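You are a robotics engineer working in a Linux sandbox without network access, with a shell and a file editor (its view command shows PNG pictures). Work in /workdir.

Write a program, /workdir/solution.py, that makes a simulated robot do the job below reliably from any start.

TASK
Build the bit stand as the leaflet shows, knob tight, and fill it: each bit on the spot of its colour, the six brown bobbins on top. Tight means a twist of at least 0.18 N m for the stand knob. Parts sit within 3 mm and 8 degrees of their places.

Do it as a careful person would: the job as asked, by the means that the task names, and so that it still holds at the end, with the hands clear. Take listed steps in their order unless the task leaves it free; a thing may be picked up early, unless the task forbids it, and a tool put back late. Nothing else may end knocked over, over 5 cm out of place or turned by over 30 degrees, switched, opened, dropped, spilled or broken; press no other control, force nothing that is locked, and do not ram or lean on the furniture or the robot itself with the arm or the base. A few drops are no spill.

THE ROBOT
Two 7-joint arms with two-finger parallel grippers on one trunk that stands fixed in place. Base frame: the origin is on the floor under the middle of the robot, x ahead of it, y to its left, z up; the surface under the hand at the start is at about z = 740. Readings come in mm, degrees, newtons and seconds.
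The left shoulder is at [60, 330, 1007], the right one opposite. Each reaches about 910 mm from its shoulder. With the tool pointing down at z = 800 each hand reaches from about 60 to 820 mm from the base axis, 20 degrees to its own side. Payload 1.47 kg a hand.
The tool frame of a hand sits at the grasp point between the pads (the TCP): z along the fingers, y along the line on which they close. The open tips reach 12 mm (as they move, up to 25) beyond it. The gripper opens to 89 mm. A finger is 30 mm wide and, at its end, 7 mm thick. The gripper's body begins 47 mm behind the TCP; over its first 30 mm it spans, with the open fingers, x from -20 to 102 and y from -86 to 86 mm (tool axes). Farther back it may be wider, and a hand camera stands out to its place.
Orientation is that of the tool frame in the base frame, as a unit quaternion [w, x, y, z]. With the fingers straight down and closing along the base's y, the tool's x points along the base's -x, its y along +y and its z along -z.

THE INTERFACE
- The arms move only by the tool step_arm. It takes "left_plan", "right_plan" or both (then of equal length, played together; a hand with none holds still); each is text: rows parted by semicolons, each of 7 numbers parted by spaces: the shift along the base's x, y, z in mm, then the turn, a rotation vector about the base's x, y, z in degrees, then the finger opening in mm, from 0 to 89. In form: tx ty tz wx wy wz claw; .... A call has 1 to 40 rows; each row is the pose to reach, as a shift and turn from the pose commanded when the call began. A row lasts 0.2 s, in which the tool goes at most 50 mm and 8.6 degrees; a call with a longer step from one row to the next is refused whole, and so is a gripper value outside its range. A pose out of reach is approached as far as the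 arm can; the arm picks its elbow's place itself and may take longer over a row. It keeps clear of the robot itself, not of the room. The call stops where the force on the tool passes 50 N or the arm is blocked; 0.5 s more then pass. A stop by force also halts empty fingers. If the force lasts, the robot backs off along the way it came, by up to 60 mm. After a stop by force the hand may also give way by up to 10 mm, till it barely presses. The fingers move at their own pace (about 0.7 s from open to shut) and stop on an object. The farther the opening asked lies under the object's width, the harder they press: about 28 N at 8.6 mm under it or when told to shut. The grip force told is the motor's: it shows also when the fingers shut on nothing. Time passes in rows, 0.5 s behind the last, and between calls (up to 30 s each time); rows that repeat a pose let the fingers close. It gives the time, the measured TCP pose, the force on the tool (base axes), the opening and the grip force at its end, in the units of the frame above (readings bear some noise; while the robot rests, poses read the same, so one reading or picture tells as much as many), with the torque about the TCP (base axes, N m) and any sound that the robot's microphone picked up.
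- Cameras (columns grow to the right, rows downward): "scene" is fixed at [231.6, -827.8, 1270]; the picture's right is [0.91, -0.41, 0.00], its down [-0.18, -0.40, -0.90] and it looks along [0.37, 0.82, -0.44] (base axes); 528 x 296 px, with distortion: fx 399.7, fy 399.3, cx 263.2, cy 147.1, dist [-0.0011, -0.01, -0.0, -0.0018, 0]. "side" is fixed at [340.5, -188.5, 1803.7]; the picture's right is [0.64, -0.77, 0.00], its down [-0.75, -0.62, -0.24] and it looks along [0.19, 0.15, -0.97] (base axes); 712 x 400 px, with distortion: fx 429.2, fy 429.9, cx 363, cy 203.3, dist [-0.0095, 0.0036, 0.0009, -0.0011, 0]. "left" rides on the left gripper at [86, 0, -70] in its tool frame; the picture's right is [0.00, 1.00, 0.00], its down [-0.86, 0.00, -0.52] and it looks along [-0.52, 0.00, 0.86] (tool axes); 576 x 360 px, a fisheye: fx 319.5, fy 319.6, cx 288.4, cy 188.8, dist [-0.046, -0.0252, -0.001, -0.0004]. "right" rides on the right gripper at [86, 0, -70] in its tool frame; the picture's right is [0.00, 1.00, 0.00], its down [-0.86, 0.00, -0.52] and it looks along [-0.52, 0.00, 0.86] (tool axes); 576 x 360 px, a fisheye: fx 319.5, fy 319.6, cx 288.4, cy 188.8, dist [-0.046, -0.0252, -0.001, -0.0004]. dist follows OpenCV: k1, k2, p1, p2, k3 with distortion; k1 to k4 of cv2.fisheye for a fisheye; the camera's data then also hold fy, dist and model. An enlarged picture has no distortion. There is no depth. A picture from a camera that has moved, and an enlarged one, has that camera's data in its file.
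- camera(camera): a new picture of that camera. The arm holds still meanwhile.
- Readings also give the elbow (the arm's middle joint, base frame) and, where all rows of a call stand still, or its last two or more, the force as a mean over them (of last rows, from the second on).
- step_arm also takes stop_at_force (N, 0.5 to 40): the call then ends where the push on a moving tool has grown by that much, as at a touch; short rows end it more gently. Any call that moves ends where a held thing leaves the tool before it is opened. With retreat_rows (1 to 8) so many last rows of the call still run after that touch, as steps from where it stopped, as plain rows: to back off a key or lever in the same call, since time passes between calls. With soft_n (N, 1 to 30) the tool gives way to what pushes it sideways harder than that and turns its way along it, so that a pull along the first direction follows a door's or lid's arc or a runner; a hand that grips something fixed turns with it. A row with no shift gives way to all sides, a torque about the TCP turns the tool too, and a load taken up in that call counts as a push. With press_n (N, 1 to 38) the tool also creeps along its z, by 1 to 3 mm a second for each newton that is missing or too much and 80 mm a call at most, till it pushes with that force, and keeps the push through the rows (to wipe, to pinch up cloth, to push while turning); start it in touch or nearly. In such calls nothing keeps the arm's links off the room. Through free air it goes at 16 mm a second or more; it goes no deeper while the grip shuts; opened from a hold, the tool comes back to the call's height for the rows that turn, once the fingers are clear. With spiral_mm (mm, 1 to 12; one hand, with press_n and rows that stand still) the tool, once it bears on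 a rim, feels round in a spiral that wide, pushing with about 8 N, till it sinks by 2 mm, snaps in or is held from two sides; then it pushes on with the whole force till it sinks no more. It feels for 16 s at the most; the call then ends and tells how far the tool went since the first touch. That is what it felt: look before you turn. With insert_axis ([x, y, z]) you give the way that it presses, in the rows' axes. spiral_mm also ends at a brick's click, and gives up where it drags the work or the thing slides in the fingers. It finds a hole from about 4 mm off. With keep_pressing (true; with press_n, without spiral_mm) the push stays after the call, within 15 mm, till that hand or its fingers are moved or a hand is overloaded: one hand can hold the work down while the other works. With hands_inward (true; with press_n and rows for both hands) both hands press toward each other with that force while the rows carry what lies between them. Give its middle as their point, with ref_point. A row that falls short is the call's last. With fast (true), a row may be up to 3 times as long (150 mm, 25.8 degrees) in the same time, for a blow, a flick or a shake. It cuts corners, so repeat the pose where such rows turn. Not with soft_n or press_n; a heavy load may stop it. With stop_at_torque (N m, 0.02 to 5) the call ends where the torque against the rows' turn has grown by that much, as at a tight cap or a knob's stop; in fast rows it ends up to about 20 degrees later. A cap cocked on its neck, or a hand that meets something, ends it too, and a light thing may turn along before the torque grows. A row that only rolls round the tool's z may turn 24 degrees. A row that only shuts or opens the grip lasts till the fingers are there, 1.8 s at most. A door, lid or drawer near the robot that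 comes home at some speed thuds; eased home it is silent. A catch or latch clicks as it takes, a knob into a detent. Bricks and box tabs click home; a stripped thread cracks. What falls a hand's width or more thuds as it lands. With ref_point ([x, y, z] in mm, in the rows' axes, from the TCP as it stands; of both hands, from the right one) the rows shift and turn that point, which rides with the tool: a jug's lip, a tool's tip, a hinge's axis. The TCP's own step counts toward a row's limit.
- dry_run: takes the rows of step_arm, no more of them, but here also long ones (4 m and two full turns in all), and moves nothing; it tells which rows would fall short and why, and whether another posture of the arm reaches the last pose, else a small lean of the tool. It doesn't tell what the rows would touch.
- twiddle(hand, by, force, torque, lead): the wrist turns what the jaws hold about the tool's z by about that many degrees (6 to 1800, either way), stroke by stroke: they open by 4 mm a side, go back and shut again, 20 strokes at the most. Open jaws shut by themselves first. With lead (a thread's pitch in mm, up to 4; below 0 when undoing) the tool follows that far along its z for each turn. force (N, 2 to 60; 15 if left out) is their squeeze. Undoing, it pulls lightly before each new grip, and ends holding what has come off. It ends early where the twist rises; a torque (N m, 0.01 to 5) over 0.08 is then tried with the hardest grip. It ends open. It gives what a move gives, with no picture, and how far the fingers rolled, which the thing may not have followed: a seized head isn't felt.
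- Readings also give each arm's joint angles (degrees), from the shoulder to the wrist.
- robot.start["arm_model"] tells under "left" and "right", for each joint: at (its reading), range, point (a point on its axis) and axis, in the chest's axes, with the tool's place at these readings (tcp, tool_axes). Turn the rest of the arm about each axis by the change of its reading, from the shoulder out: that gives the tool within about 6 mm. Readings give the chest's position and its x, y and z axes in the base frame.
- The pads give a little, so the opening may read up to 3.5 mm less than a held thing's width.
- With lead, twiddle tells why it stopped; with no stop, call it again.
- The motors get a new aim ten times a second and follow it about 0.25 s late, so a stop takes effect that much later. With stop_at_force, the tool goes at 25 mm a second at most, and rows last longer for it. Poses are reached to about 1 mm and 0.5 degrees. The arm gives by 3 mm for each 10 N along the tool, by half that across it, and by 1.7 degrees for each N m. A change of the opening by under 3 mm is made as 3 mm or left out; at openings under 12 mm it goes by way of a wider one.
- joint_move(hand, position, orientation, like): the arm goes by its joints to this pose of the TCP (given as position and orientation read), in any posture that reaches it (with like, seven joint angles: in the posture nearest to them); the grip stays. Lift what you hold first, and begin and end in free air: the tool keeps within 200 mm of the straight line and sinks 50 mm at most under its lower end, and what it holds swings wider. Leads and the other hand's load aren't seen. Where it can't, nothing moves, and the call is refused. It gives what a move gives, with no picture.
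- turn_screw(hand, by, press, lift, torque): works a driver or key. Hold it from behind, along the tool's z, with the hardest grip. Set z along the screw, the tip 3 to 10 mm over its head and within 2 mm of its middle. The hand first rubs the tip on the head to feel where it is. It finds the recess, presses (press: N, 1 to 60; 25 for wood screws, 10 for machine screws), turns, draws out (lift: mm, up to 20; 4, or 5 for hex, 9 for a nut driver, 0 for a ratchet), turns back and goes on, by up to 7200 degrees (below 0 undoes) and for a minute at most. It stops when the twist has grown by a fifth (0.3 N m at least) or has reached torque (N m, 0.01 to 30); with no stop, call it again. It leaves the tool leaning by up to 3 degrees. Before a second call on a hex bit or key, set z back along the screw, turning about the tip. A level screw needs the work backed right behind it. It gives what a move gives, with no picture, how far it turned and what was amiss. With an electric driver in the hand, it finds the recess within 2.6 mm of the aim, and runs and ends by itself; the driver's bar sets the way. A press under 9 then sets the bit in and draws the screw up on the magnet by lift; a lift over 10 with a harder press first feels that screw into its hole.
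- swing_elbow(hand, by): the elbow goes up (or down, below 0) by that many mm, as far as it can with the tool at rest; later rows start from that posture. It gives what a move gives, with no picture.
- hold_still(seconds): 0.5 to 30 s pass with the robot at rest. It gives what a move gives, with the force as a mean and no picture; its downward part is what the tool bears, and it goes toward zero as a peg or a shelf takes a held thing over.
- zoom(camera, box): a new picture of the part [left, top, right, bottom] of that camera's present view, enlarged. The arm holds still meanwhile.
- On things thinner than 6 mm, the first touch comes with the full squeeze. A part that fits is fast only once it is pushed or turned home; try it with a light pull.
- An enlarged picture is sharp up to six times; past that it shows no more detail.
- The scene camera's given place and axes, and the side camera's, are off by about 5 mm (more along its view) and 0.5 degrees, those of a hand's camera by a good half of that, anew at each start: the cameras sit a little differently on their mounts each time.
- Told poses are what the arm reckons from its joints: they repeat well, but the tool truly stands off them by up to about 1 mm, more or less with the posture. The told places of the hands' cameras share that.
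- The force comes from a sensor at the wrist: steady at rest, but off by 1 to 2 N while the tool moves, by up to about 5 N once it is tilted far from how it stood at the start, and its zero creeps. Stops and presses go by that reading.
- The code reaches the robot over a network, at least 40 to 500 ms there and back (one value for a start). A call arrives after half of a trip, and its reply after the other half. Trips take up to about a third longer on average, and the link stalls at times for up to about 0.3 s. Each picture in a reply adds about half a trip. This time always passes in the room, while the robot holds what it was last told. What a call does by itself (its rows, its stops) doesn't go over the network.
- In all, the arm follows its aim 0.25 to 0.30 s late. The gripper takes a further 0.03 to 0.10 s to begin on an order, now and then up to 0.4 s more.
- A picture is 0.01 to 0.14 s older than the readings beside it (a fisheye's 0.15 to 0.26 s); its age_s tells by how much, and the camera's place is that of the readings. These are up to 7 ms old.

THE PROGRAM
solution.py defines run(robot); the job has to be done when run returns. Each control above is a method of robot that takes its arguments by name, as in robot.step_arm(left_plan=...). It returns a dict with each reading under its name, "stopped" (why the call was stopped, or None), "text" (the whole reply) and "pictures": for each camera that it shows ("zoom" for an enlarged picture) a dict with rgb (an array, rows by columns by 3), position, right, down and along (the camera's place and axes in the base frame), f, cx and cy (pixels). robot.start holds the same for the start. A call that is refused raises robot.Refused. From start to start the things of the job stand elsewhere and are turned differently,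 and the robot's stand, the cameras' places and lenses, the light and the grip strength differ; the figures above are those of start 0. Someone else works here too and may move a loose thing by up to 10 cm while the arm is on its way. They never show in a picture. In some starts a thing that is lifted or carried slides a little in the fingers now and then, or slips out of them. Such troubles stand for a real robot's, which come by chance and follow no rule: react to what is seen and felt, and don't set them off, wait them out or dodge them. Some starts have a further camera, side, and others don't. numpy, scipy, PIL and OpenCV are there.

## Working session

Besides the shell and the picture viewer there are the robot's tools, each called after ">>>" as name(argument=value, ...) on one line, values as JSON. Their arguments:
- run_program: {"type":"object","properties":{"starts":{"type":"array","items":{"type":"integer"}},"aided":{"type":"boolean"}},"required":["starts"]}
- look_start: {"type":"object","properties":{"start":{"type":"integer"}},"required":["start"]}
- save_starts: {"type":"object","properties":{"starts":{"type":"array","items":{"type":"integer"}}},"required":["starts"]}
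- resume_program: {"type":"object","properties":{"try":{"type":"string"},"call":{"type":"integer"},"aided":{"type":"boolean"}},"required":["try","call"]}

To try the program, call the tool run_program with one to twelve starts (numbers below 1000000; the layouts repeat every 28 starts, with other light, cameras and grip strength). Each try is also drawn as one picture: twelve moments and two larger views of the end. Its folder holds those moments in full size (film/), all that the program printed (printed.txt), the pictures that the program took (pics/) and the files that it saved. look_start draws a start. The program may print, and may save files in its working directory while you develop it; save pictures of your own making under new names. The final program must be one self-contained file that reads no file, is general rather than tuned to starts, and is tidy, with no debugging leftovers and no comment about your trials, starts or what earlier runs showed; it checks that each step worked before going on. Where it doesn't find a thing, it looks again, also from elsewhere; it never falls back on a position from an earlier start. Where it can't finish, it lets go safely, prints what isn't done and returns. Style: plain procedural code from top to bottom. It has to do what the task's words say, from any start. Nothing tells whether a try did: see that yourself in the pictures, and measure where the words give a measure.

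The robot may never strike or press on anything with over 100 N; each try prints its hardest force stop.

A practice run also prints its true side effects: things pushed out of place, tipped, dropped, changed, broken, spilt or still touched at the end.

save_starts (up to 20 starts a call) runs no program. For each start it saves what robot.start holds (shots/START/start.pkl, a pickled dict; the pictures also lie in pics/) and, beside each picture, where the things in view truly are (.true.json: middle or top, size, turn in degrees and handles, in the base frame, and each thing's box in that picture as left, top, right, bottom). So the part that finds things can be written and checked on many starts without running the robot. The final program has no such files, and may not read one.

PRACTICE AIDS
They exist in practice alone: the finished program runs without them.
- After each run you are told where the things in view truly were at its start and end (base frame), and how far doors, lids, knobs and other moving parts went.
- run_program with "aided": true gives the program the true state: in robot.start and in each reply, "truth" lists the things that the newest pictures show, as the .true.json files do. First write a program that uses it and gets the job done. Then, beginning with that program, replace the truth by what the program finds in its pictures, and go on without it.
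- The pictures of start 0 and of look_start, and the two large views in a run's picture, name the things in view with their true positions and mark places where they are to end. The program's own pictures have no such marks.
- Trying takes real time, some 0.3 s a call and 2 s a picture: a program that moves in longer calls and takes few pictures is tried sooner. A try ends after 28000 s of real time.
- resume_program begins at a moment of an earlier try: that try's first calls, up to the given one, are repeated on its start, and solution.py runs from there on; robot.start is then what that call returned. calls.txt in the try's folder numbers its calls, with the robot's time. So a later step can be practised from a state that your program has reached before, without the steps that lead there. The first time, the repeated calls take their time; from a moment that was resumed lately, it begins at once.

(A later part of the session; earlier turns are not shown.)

```bash
cd /workdir; ls; wc -l src/*; cat opt.json; cat solution.py
```

```text
__pycache__
bcmp.py
bench.py
bf.py
build.py
dd.py
dev.py
eng.py
exp1.py
exp2.py
exp3.py
kin.py
lg.py
lib0.py
main.py
mm.py
montage.py
off.py
opt.json
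ov.py
pics
runs
seats.py
shots
solution.py
src
start0
t1.py
t10.py
t11.py
t12.py
t13.py
t14.py
t15.py
t16.py
t17.py
t18.py
t19.py
t2.py
t20.py
t21.py
t22.py
t23.py
t24.py
t25.py
t26.py
t27.py
t28.py
t29.py
t3.py
t30.py
t31.py
t32.py
t33.py
t34.py
t35.py
t36.py
t37.py
t38.py
t39.py
t4.py
t40.py
t41.py
t42.py
t43.py
t44.py
t45.py
t46.py
t47.py
t48.py
t49.py
t5.py
t50.py
t51.py
t52.py
t53.py
t54.py
t55.py
t6.py
t7.py
t8.py
t9.py
t_base.py
t_kin.py
t_prof.py
t_surv.py
tmp
trial.py
   110 src/a_head.py
   209 src/b_arm.py
   182 src/c_eye.py
    91 src/d_models.py
   351 src/e_scene.py
   201 src/f_survey.py
   341 src/g_plan.py
   488 src/h_act.py
   187 src/i_job.py
  2160 total
{"real":6500,"setbacks":18}
import sys; sys.path.insert(0,"/workdir")
from trial import run
```

```bash
cd /workdir; cat src/a_head.py src/b_arm.py
```

```text
"""Builds the bit stand and fills it. Lengths are in mm, angles in degrees, poses are (position, rotation matrix)."""
from types import SimpleNamespace as Record

import cv2
import numpy as np
from scipy.optimize import least_squares
from scipy.spatial.transform import Rotation

cv2.setNumThreads(1)

HANDS = ("left", "right")
UP = np.array([0.0, 0.0, 1.0])
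TABLE = 740.0
CRUISE = 975.0  # height of the TCP for long moves
WRIST = 247.0  # its distance from the middle of the wrist

rig = Record()  # the robot, its latest readings and its calibration
world = Record()  # what is known about the things on the table


class Setback(Exception):
    """A step did not work out; its caller looks again and repeats it."""


class Surprise(Setback):
    """The stand, or something else in the hand's way, is not where it was thought to be."""


TROUBLES = (Setback, ValueError, LookupError, cv2.error)  # the last three: a picture or a plan held nothing to reckon with


# ---------------------------------------------------------------- geometry

def length(v):
    return np.linalg.norm(v, axis=-1)


def unit(v):
    v = np.asarray(v, float)
    return v / np.maximum(length(v), 1e-9)[..., None]


def turn(vector):
    return Rotation.from_rotvec(np.array(vector, float), degrees=True).as_matrix()


def turn_between(old, new):
    return Rotation.from_matrix(new @ np.swapaxes(old, -1, -2)).as_rotvec(degrees=True)


def spin(angle):
    return turn(np.multiply.outer(angle, UP))


def heading(angle):
    return spin(angle)[..., 0]


def azimuth(v):
    return np.degrees(np.arctan2(v[..., 1], v[..., 0]))


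def wrap(angle, period=360.0):
    return (angle + period / 2) % period - period / 2


def flat(v):
    return np.asarray(v, float) * [1, 1, 0]


def at_height(point, z):
    return flat(point) + z * UP


def frame(z, x=(1, 0.12, 0.05)):
    """The rotation with this z axis whose x axis is nearest to x."""
    z = unit(z)
    x = unit(x - z * np.sum(z * x, -1, keepdims=True))
    return np.stack([x, np.cross(z, x), z], -1)


def ring(radius, z, centre=(0, 0), count=32):
    return radius * heading(np.arange(count) * 360 / count) + [centre[0], centre[1], z]


def solid(profile, centre=(0, 0), count=32):
    """Points on a convex turned body; the profile lists (height, radius)."""
    return np.vstack([ring(radius, z, centre, count) for z, radius in profile])


def changed(record, **fields):
    return Record(**{**vars(record), **fields})


def placed(thing, points):
    """Points of a thing's own frame in the frame that its pose is given in."""
    return points @ thing.R.T + thing.p


def within(p, R, thing):
    """The thing with its pose given in the frame (p, R)."""
    return changed(thing, p=(thing.p - p) @ R, R=R.T @ thing.R)


def out_of(p, R, thing):
    return changed(thing, p=p + R @ thing.p, R=R @ thing.R)


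def grid(*axes):
    return np.stack(np.meshgrid(*axes, indexing="ij"), -1)


# ---------------------------------------------------------------- arms

def connect(robot):
    start = robot.start
    rig.robot, rig.readings, rig.grip, rig.busy = robot, dict(start), None, None
    rig.claw = {hand: min(start[hand + "_grip_width"], 89) for hand in HANDS}
    rig.lens = {hand: start["pictures"].get(hand) or robot.camera(camera=hand)["pictures"][hand] for hand in HANDS}
    rig.offset = {hand: np.zeros(6) for hand in HANDS}
    rig.wood = {hand: np.array([0.14, -0.25]) for hand in HANDS}
    rig.arm = {}
    chest, chest_axes = np.array(start["chest position"]), np.array(start["chest axes"])
    for hand in HANDS:
        model = start["arm_model"][hand]
        rig.arm[hand] = Record(
            at=np.array(model["at"]), range=np.array(model["range"]), points=chest + model["point"] @ chest_axes,
            axes=unit(model["axis"] @ chest_axes), tcp=chest + model["tcp"] @ chest_axes,
            tool=(model["tool_axes"] @ chest_axes).T)


def shoulder(hand):
    return rig.arm[hand].points[0]


def side_of(hand):
    return 1 if hand == "left" else -1


def other(hand):
    return "left" if hand == "right" else "right"


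def pose(hand):
    w, x, y, z = rig.readings[hand + "_orientation"]
    return np.array(rig.readings[hand + "_position"], float), Rotation.from_quat([x, y, z, w]).as_matrix()


def opening(hand):
    return rig.readings[hand + "_grip_width"]


def forward(hand, joints):
    """For rows of joint angles: the tool's poses, and a point and an axis for every joint."""
    arm = rig.arm[hand]
    turns = turn(((joints - arm.at)[..., None] * arm.axes).reshape(-1, 3)).reshape(-1, 7, 3, 3)
    R, shift = np.tile(np.eye(3), (len(joints), 1, 1)), 0
    points, axes = [], []
    for i in range(7):
        points.append(R @ arm.points[i] + shift)
        axes.append(R @ arm.axes[i])
        R = R @ turns[:, i]
        shift = points[i] - R @ arm.points[i]
    return R @ arm.tcp + shift, R @ arm.tool, np.stack(points, 1), np.stack(axes, 1)


def postures(hand, p, R):
    """Elbow-up joint angles for rows of tool poses, and how many degrees each leaves to spare (below 0: out of reach)."""
    arm = rig.arm[hand]
    p, R = np.reshape(p, (-1, 3)), np.reshape(R, (-1, 3, 3))
    joints = np.tile([0.0, 15, 0, 100, 0, 55, 0], (len(p), 1))
    joints[:, 0] = arm.axes[0, 2] * azimuth(p - WRIST * R[:, :, 2] - shoulder(hand))
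    stiffness = np.array([0, 0, 0.3, 0, 0.1, 0])
    for i in range(32):
        tcp, tool, points, axes = forward(hand, joints)
        miss = np.hstack([(p - tcp) / 300, np.cross(tool[:, :, 2], R[:, :, 2])])
        tilts = np.cross(tool[:, None, :, 2], np.cross(axes, tool[:, None, :, 2]))
        J = np.concatenate([np.cross(axes, tcp[:, None] - points) / 300, tilts], 2)[:, :6]
        JJ = J @ J.transpose(0, 2, 1)
        pull = -np.radians(joints[:, :6]) * stiffness * (i < 24)
        wish = J @ miss[..., None] + 1e-3 * pull[..., None]
        change = np.degrees(np.linalg.solve(JJ + 1e-3 * np.eye(6), wish)[..., 0])
        joints[:, :6] += change * np.minimum(1, 20 / (np.abs(change).max(1, keepdims=True) + 1e-9))
    tcp, tool, points, axes = forward(hand, joints)
    joints[:, 6] = np.sum(turn_between(tool, R) * axes[:, 6], 1)
    spare = np.minimum(joints - arm.range[:, 0], arm.range[:, 1] - joints).min(1)
    elbow = (points[:, 3] - shoulder(hand)) * [1, side_of(hand), 1]
    behind = np.where(elbow[:, 0] < 30, 32 - elbow[:, 1], 99)  # the elbow stays off what is behind and beside the shoulder
    across = np.minimum(length(flat(points[:, 5] - shoulder(other(hand)))) - 300, side_of(hand) * points[:, 5, 1] + 260) / 3
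    spare = np.min([spare, joints[:, 3] - 27, behind, across], 0)
    missed = (length(p - tcp) > 1) | (np.sum(tool[:, :, 2] * R[:, :, 2], 1) < 0.9999)
    return joints, np.where(missed, -99, spare)


def command(name, **arguments):
    try:
        reply = getattr(rig.robot, name)(**arguments)
    except rig.robot.Refused as refusal:
        raise Setback(f"{name} was refused: {refusal}")
    rig.readings.update(reply)
    return reply


def play(hand, rows, **options):
    """Plays rows of (shift, turn) at the present opening; tells why the call stopped, if it did."""
    plan = "; ".join(" ".join(f"{v:.3f}" for v in [*row, rig.claw[hand]]) for row in rows)
    stopped = command("step_arm", **{hand + "_plan": plan}, **options)["stopped"]
    if stopped and "left the tool" in stopped:
        raise Setback("the part slipped out of the fingers")
    return stopped


def bump(hand):
    """Notes the pose in which the hand met something, so that it comes from another side next time."""
    world.bumps.append(pose(hand))
    raise Surprise(f"the {hand} hand met something on its way")


def arrive(hand, p, stopped):
    if stopped:
        bump(hand)
    if length(pose(hand)[0] - p) > 6:
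        raise Surprise(f"the {hand} hand did not get where it was sent")


def rows_to(hand, p, R=None, stride=40.0):
    p0, R0 = pose(hand)
    whole = np.r_[p - p0, np.zeros(3) if R is None else turn_between(R0, R)]
    count = int(np.clip(np.ceil(max(length(whole[:3]) / stride, length(whole[3:]) / 8)), 1, 40))
    return np.outer(np.arange(1, count + 1) / count, whole)


def glide(hand, p, R=None, **options):
    """Moves the tool along a straight line; goes on once if it falls short, as it does after a push."""
    stopped = play(hand, rows_to(hand, p, R), **options)
    if not stopped and length(pose(hand)[0] - p) > 2.5:
        stopped = play(hand, rows_to(hand, p, R), **options)
    arrive(hand, p, stopped)


def nudge(hand, shift, **options):
    glide(hand, pose(hand)[0] + shift, **options)


def feel_down(hand, depth, force=3, stride=None, **options):
    """Lowers the tool till it touches; tells how far it went."""
    before = pose(hand)[0]
    play(hand, rows_to(hand, before - depth * UP, stride=stride or max(2, depth / 12)), stop_at_force=force, **options)
    return (before - pose(hand)[0])[2]


def set_claw(hand, width):
    rig.claw[hand] = float(np.clip(width, 0, 89))
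    play(hand, np.zeros((3, 6)))


def swing(hand, goal, p=None, R=None, splits=3):
    """Goes to a posture by the joints. Where the tool would sag or stray on the way, goes by a raised halfway posture."""
    path = np.linspace(rig.readings[hand + "_joint angles"], goal, 11)
    tcps, tools = forward(hand, path)[:2]
    strays = tcps - np.linspace(tcps[0], tcps[-1], 11)
    if splits == 0 or (strays[:, 2].min() > -30 and length(strays).max() < 150):
        x, y, z, w = Rotation.from_matrix(tools[-1] if R is None else R).as_quat().tolist()
        position = (tcps[-1] if p is None else p).tolist()
        try:
            reply = command("joint_move", hand=hand, position=position, orientation=[w, x, y, z], like=goal.tolist())
        except Setback:
            if splits == 0:
                raise
        else:
            if reply["stopped"]:
                raise Setback(f"the {hand} arm was stopped on its way: {reply['stopped']}")
            return
    halfways = path[5] + np.outer(np.arange(-20, 21), [0, 0.6, 0, 0.8, 0, 0, 0])
    swing(hand, halfways[np.abs(forward(hand, halfways)[0][:, 2] - tcps[[0, -1], 2].mean() - 15).argmin()], splits=splits - 1)
    swing(hand, goal, p, R, splits - 1)


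def joint_move(hand, p, R):
    joints, spare = postures(hand, p, R)
    if spare[0] < 3:
        raise Setback(f"a pose is out of the {hand} arm's reach")
    swing(hand, joints[0], p, R)


def above(hand, p, R, share=1.0):
    """The point at this share of the way up to cruising height; that way bends inward where the arm would be stretched."""
    lift = np.maximum(CRUISE - p[..., 2:], 0) * UP
    reach = p + lift - WRIST * R[..., 2] - shoulder(hand)
    return p + share * lift - share ** 2 * np.clip(length(reach) - 700, 0, 0.4 * length(lift))[..., None] * unit(flat(reach))


def climb(hand, p, R, shares, **options):
    """Follows the way up from a pose, or down to it."""
    points = np.array([above(hand, p, R, share) for share in shares])
    arrive(hand, points[-1], play(hand, np.c_[points - pose(hand)[0], 0 * points], **options))


def rise(hand):
    if pose(hand)[0][2] < CRUISE - 15:
        climb(hand, *pose(hand), np.linspace(0, 1, 7)[1:])


def park(hand):
    """Takes the hand to its side of the table, from where its camera overlooks the stand."""
    p, inward = np.array([450, 495 * side_of(hand), 1015]), unit([0.3, -side_of(hand), 0])
    if length(pose(hand)[0] - p) > 20:
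        rise(hand)
        joint_move(hand, p, frame(0.5 * inward - UP, -inward))


def travel(hand, p, R):
    """Goes up, over and carefully down to a pose, with the other arm out of the way unless it is at work."""
    if rig.busy != other(hand):
        park(other(hand))
    rise(hand)
    joint_move(hand, above(hand, p, R), R)
    if p[2] < CRUISE - 1:
        climb(hand, p, R, np.linspace(1, 0, 7)[1:], stop_at_force=5)
```

```bash
cd /workdir; cat src/c_eye.py src/d_models.py
```

```text
# ---------------------------------------------------------------- hand cameras

CAMERA_AT = np.array([86.3, 0.0, -69.8])
CAMERA_AXES = frame([-0.517, 0, 0.856], [0, 1, 0])


def camera_pose(eye, target, outward):
    """The tool pose that puts the camera at eye, looking at target, with the fingers on the side opposite to outward."""
    along = unit(target - eye)
    R = frame(along, np.cross(along, outward)) @ CAMERA_AXES.T
    return eye - R @ CAMERA_AT, R


def look(hand, target, span, wait=0.6):
    """An enlarged picture that shows about span mm around the target."""
    if wait:
        command("hold_still", seconds=wait)
    p, R = pose(hand)
    lens = rig.lens[hand]
    x, y, z = ray = (R.T @ (target - p) - CAMERA_AT - rig.offset[hand][:3]) @ CAMERA_AXES
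    angle = np.arctan2(np.hypot(x, y), z)
    radius = lens["f"] * angle * (1 + lens["dist"][0] * angle ** 2 + lens["dist"][1] * angle ** 4)
    half = int(np.clip(lens["f"] * np.arctan(span / 2 / length(ray)), 40, 170))
    height, width = lens["rgb"].shape[:2]
    middle = np.clip([lens["cx"], lens["cy"]] + radius * unit([x, y]), half, [width - half, height - half])
    u, v = (int(c) for c in middle)
    picture = command("zoom", camera=hand, box=[u - half, v - half, u + half, v + half])["pictures"]["zoom"]
    return view_of(picture, hand)


def view_of(picture, hand):
    image = np.log(cv2.GaussianBlur(picture["rgb"].astype(np.float32), (0, 0), 0.9) + 12)
    tool = frame(picture["along"], np.array(picture["right"])) @ CAMERA_AXES.T
    view = mounted(Record(hand=hand, image=image, level=np.median(image[::8, ::8].mean(2)), f=picture["f"], tool=tool,
                          centre=np.array([picture["cx"], picture["cy"]]), tcp=picture["position"] - tool @ CAMERA_AT))
    clear = np.ones(image.shape[:2], np.uint8)
    for points, _ in finger_shape(opening(hand)):
        finger = np.vstack([points, points + [0, 10 * np.sign(points[0, 1]), -30]])
        cv2.fillConvexPoly(clear, cv2.convexHull(project(view, view.tcp + finger @ tool.T).astype(np.int32)), 0)
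    view.clear = cv2.erode(clear, np.ones((5, 5)))
    return view


def mounted(view, offset=None):
    """The view from a camera that sits off its told place by a shift and a turn in the tool's axes."""
    offset = rig.offset[view.hand] if offset is None else offset
    return changed(view, eye=view.tcp + view.tool @ (CAMERA_AT + offset[:3]), axes=(view.tool @ turn(offset[3:]) @ CAMERA_AXES).T)


def project(view, points):
    c = (points - view.eye) @ view.axes.T
    return c[..., :2] / np.maximum(c[..., 2:], 1) * view.f + view.centre


def inside(view, pixels, margin=3):
    """Whether pixels lie in the picture and clear of the fingers."""
    nearest = np.clip(pixels, margin, np.array(view.clear.shape[::-1]) - 1 - margin)
    return (nearest == pixels).all(-1) & (view.clear[nearest[..., 1].astype(int), nearest[..., 0].astype(int)] > 0)


def sample(image, pixels):
    pixels = pixels.astype(np.float32)
    return cv2.remap(image, pixels[..., 0], pixels[..., 1], cv2.INTER_LINEAR, borderMode=cv2.BORDER_REPLICATE)


def seen_at(view, points):
    """The colours seen at a table of points."""
    return sample(view.image, project(view, points))


# ---------------------------------------------------------------- fitting a shape's outline to pictures
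# A shape is a list of convex parts (points, rank). A part of rank above 0 hides the outlines of parts of no higher rank.

def hull(view, points):
    pixels = project(view, points)
    order = cv2.convexHull(pixels.astype(np.float32), returnPoints=False)[:, 0]
    order = np.append(order, order[0])
    sides = np.diff(pixels[order], axis=0)
    return Record(points=points[order], pixels=pixels[order], sides=length(sides) + 1e-9, normals=unit(sides[:, ::-1] * [1, -1]),
                  low=pixels.min(0), high=pixels.max(0))


def covers(part, pixels):
    return (pixels @ part.normals.T - np.sum(part.pixels[:-1] * part.normals, 1)).max(1) < 1.5


def outline(view, shape, p, R, screens=()):
    """Points along a shape's visible outline, denser where it bends, and its normals in the picture. Screens stand before it."""
    parts = [(hull(view, points @ R.T + p), rank) for points, rank in shape]
    blocks = parts + [(hull(view, points), np.inf) for points in screens]
    found_points, found_normals = [], []
    for part, rank in parts:
        bends = length(np.roll(part.normals, 1, 0) - np.roll(part.normals, -1, 0))
        weights = part.sides + bends * part.sides.sum() / 30
        ends = np.cumsum(weights)
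        along = np.arange(1, ends[-1], max(3, ends[-1] / 300))
        k = np.searchsorted(ends, along)
        share = ((ends[k] - along) / weights[k])[:, None]
        points = part.points[k] * share + part.points[k + 1] * (1 - share)
        pixels = project(view, points)
        keep = inside(view, pixels)
        for block, block_rank in blocks:
            overlaps = block is not part and (block.low < part.high).all() and (block.high > part.low).all()
            if overlaps and block_rank >= max(rank, 1):
                keep &= ~covers(block, pixels)
        found_points.append(points[keep])
        found_normals.append(part.normals[k][keep])
    return np.vstack(found_points), np.vstack(found_normals)


def edge_profiles(view, points, normals, reach):
    """How clear (0 to 1) an edge along the outline is, at every half pixel across it."""
    steps = np.arange(-reach - 1, reach + 1.01, 0.5)
    line = project(view, points)[:, None] + steps[None, :, None] * normals[:, None]
    tangents = (normals[:, ::-1] * [1, -1])[:, None]
    before, here, after = (sample(view.image, line + k * tangents) for k in (-1.5, 0, 1.5))
    mean = (before + here + after) / 3
    strength = np.maximum(length(mean[:, 4:] - mean[:, :-4]) / 2 - 0.7 * length(after - before)[:, 2:-2] / 3, 0)
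    return strength / (strength + 0.04)


def outline_motion(view, points, normals, pivot):
    """The pixels that outline points move along their normals for each mm of shift and degree of turn."""
    c = (points - view.eye) @ view.axes.T
    gain = np.c_[normals, -np.sum(normals * c[:, :2], 1) / c[:, 2]] * (view.f / c[:, 2:]) @ view.axes
    return np.c_[gain, np.radians(np.cross(points - pivot, gain))]


def profile_at(profiles, offsets):
    rows, width = profiles.shape
    columns = np.clip(np.rint(offsets * 2 + (width - 1) / 2).astype(np.int32), 0, width - 1)
    return profiles.ravel()[columns + np.arange(rows) * width]


def nearest_edges(profiles, offsets):
    rows, width = np.arange(len(profiles)), profiles.shape[1]
    steps = (np.arange(width) - (width - 1) / 2) / 2
    k = np.clip((profiles * np.exp(-0.5 * ((steps - offsets[:, None]) / 1.5) ** 2)).argmax(1), 2, width - 3)
    for _ in range(2):
        left, here, right = profiles[rows, k - 1], profiles[rows, k], profiles[rows, k + 1]
        k = np.clip(k + (right > here) - (left > np.maximum(here, right)), 2, width - 3)
    left, here, right = profiles[rows, k - 2], profiles[rows, k], profiles[rows, k + 2]
    return steps[k] + np.clip(0.5 * (left - right) / np.minimum(left - 2 * here + right, -1e-4), -0.5, 0.5), here


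def freedom(shifts=(0, 0, 0), turns=(0, 0, 0), axes=np.eye(3)):
    """The ways in which a fit may change a pose, each by its likely amount, along and about the given axes."""
    return np.array([np.r_[axes[:, i] * s, 0, 0, 0] for i, s in enumerate(shifts) if s]
                    + [np.r_[0, 0, 0, axes[:, i] * a] for i, a in enumerate(turns) if a])


def fit(views, shape, p, R, ways, screens=(), scales=(1, 0.3, 0.1)):
    """The pose near (p, R) in which the shape's outline lies best on edges in all views, and how well it does (0 to 1)."""
    chance = np.random.default_rng(0)
    total, score = np.zeros(len(ways)), 0.0
    for scale in scales:
        traces = [(view, *outline(view, shape, p, R, screens)) for view in views]
        if sum(len(points) for _, points, _ in traces) < 20:
            return p, R, 0.0
        motion = np.vstack([outline_motion(*trace, p) for trace in traces]) @ ways.T
        reach = int(np.clip(2.5 * scale * length(motion).max() + 3, 5, 80))
        profiles = np.vstack([edge_profiles(*trace, reach) for trace in traces if len(trace[1])])
        some = slice(None, None, max(1, len(motion) // 250))
        change, spread = np.zeros(len(ways)), np.eye(len(ways)) * scale ** 2
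        blur = scale * np.sqrt(np.mean(length(motion) ** 2))
        while blur > 0.7:
            blurred = cv2.GaussianBlur(profiles[some], (0, 0), sigmaX=max(0.6 * blur, 1), sigmaY=0.01)
            trials = np.vstack([change, chance.multivariate_normal(change, spread, 500)])
            merit = profile_at(blurred, trials @ motion[some].T).mean(1) - 0.003 * length(trials + total) ** 2
            best = trials[np.argsort(-merit)[:25]]
            change, spread, blur = best[:5].mean(0), 0.6 * np.cov(best.T) + 0.25 * spread, 0.62 * blur
        for _ in range(3):
            edges, clarity = nearest_edges(profiles, motion @ change)
            weight = clarity ** 2 / (1 + ((edges - motion @ change) / 0.7) ** 2)
            stiffness = motion.T @ (weight[:, None] * motion) + np.eye(len(ways))
            change = np.linalg.solve(stiffness, motion.T @ (weight * edges) - total)
        total += change
        p, R = p + change @ ways[:, :3], turn(change @ ways[:, 3:]) @ R
        score = float(profile_at(profiles, motion @ change).mean())
    return p, R, score


# ---------------------------------------------------------------- shapes of the parts and of the hand
# Every part is a turned body. Its frame sits on its axis at its waist, with z upward as assembled.

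SHANK = 1.45  # radius
HEADS = {  # (height above the shank's tip, radius)
    "grey": [(32, 11), (39, 11), (41, 3)],
    "green": [(30, 5.4), (42, 9.7)],
    "blue": [(36.1 + 7.9 * np.sin(a), 7.9 * np.cos(a)) for a in np.radians(np.arange(-75, 91, 15))],
    "orange": [(28, 6.5), (38, 6.5), (41.5, 5.9), (44.5, 4.5), (48, 1.3)],
    "pink": [(30, 8), (42, 8), (42.7, 3)],
    "purple": [(32, 9.5), (34, 11), (39, 11), (41, 9.5)],
    "red": [(31, 10.1), (42, 10.1)],
    "yellow": [(33, 11.1), (41, 11.1)],
    "black": [(27.1, 6), (42.3, 6), (47.1, 2.8)],
    "white": [(28, 7), (36, 7), (48, 1.4)],
    "brown": [(29.1, 6.5), (42, 6.5)],
}
LOWER_BITS = ("grey", "green", "blue", "orange", "pink", "purple", "red", "yellow", "black", "white")  # the leaflet's order
SPOTS = ("white", "black", "yellow", "red", "purple", "pink", "orange", "blue", "green", "grey")  # anticlockwise from above
BASE_RADIUS, BASE_THICKNESS, ROD_HEIGHT, THREAD_PITCH = 90.0, 21.3, 98.5, 1.5
SOCKET_HEIGHT, SOCKET_FLOOR = 12.3, -0.5  # above the wood
MAT_THICKNESS, RACK_THICKNESS = 9.0, 4.0
BASE_SOCKETS = ring(66, 0, count=10)
TIER_SOCKETS = ring(34.3, 11, count=6)
SEATS = {"spacer": 0.0, "tier": 30.3, "knob": 87.7}  # heights above the base's top

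SHANK_PROFILE = [(0, 0.65), (0.4, 1.15), (1.2, SHANK)]
PROFILES = {colour: [SHANK_PROFILE + [(head[0][0], SHANK)], head] for colour, head in HEADS.items()}
PROFILES["spacer"] = [[(0, 14.5), (0.5, 15), (29.5, 15), (30, 14.5)]]
PROFILES["tier"] = [[(0, 45), (11, 45)], [(11, 10.9), (57.7, 10.9)]]
PROFILES["knob"] = [[(0, 11.2), (18.3, 11.2)], [(18.3, 15.1), (28, 15.1), (33.5, 9)]]
FACES = {  # circles on the end faces: (the way they face, height, radius)
    "spacer": [(1, 30, 14.5), (1, 30, 5.2), (-1, 0, 14.5), (-1, 0, 5.2)],
    "tier": [(1, 57.7, 10.9), (1, 57.7, 5)],
    "knob": [(1, 33.5, 9), (-1, 0, 11.2), (-1, 0, 4.2)],
}
WAIST = {  # height at which a part is gripped
    "grey": 35.5, "green": 40.5, "blue": 36.1, "orange": 34, "pink": 36, "purple": 36.5, "red": 36.5, "yellow": 37,
    "black": 34.7, "white": 32.5, "brown": 35.5, "spacer": 15, "tier": 46, "knob": 23,
}
PROFILES = {kind: [np.array(profile) - [WAIST[kind], 0] for profile in profiles] for kind, profiles in PROFILES.items()}
SHADES = {  # least and most log brightness, against the picture's median
    "grey": (-0.6, 0.25), "white": (0.25, 2), "black": (-3, -0.55), "brown": (-1.2, 0.5), "spacer": (-3, 0.1), "knob": (-3, 0.1),
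}
TINTS = {  # log red and blue over green, against the base's wood
    "grey": (-0.17, 0.24), "green": (-0.6, -0.12), "blue": (-0.51, 0.62), "orange": (0.36, -0.37), "pink": (0.26, 0.33),
    "purple": (0.17, 0.76), "red": (0.7, 0.1), "yellow": (0.01, -0.79), "black": (-0.17, 0.26), "white": (-0.15, 0.19),
    "brown": (0.22, -0.09), "spacer": (0.16, 0.03), "knob": (0.16, 0.03),
}


def socket_shape(foot):
    top = foot[2] + SOCKET_HEIGHT
    return [(solid([(foot[2], 4.9), (top - 0.5, 4.9), (top, 4.4)], foot, 20), 2), (ring(3.05, top, foot, 20), 3)]


def sockets_shape(feet):
    return [part for foot in feet for part in socket_shape(foot)]


def slab(size, z):
    return grid([-size[0] / 2, size[0] / 2], [-size[1] / 2, size[1] / 2], [z]).reshape(-1, 3)


SHAPES = {kind: [(solid(profile), rank + 1) for rank, profile in enumerate(profiles)] for kind, profiles in PROFILES.items()}
SHAPES["tier"] += sockets_shape(TIER_SOCKETS - WAIST["tier"] * UP)
BASE_SHAPE = [(ring(14.4, 0, foot), 0) for foot in BASE_SOCKETS] + sockets_shape(BASE_SOCKETS)
ROD_SHAPE = [(solid([(0, 4), (ROD_HEIGHT - 1, 4), (ROD_HEIGHT, 3)]), 3)]
MAT_SIZE, LEAFLET_SIZE, LEAFLET_LEAN = (310, 761), (297, 420), 20
RACKS = [((88, 204), grid([-26.8, 26.8], np.arange(-2, 3) * 42.3, [0]).reshape(-1, 3)),  # size, posts
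         ((82, 115), grid([-24.7, 24.7], np.arange(-1, 2) * 42.4, [0]).reshape(-1, 3))]


def finger_drop(width):
    """How much less far the fingers reach at this opening than when nearly shut."""
    return 54.9 - np.sqrt(55 ** 2 - (width / 2 - 9) ** 2)


def finger_shape(width):
    shape = []
    for half, inner, outer, back, front, corner in ((15, 0, 2, -13.5, 23.5, 3), (16, 2, 7, -15.5, 25, 4)):
        arc = corner * heading(np.arange(0, 91, 22.5))[:, :2]
        quarter = arc + [half - corner, (front - back) / 2 - corner]
        rim = np.vstack([quarter * signs for signs in ((1, 1), (1, -1), (-1, 1), (-1, -1))])
        rim[:, 1] += (front + back) / 2 - finger_drop(width)
        for side in (-1, 1):
            faces = [np.insert(rim, 1, side * (width / 2 + y), 1) for y in (inner, outer)]
            shape.append((np.vstack(faces), 2 if inner == 0 else 1))
    return shape
```

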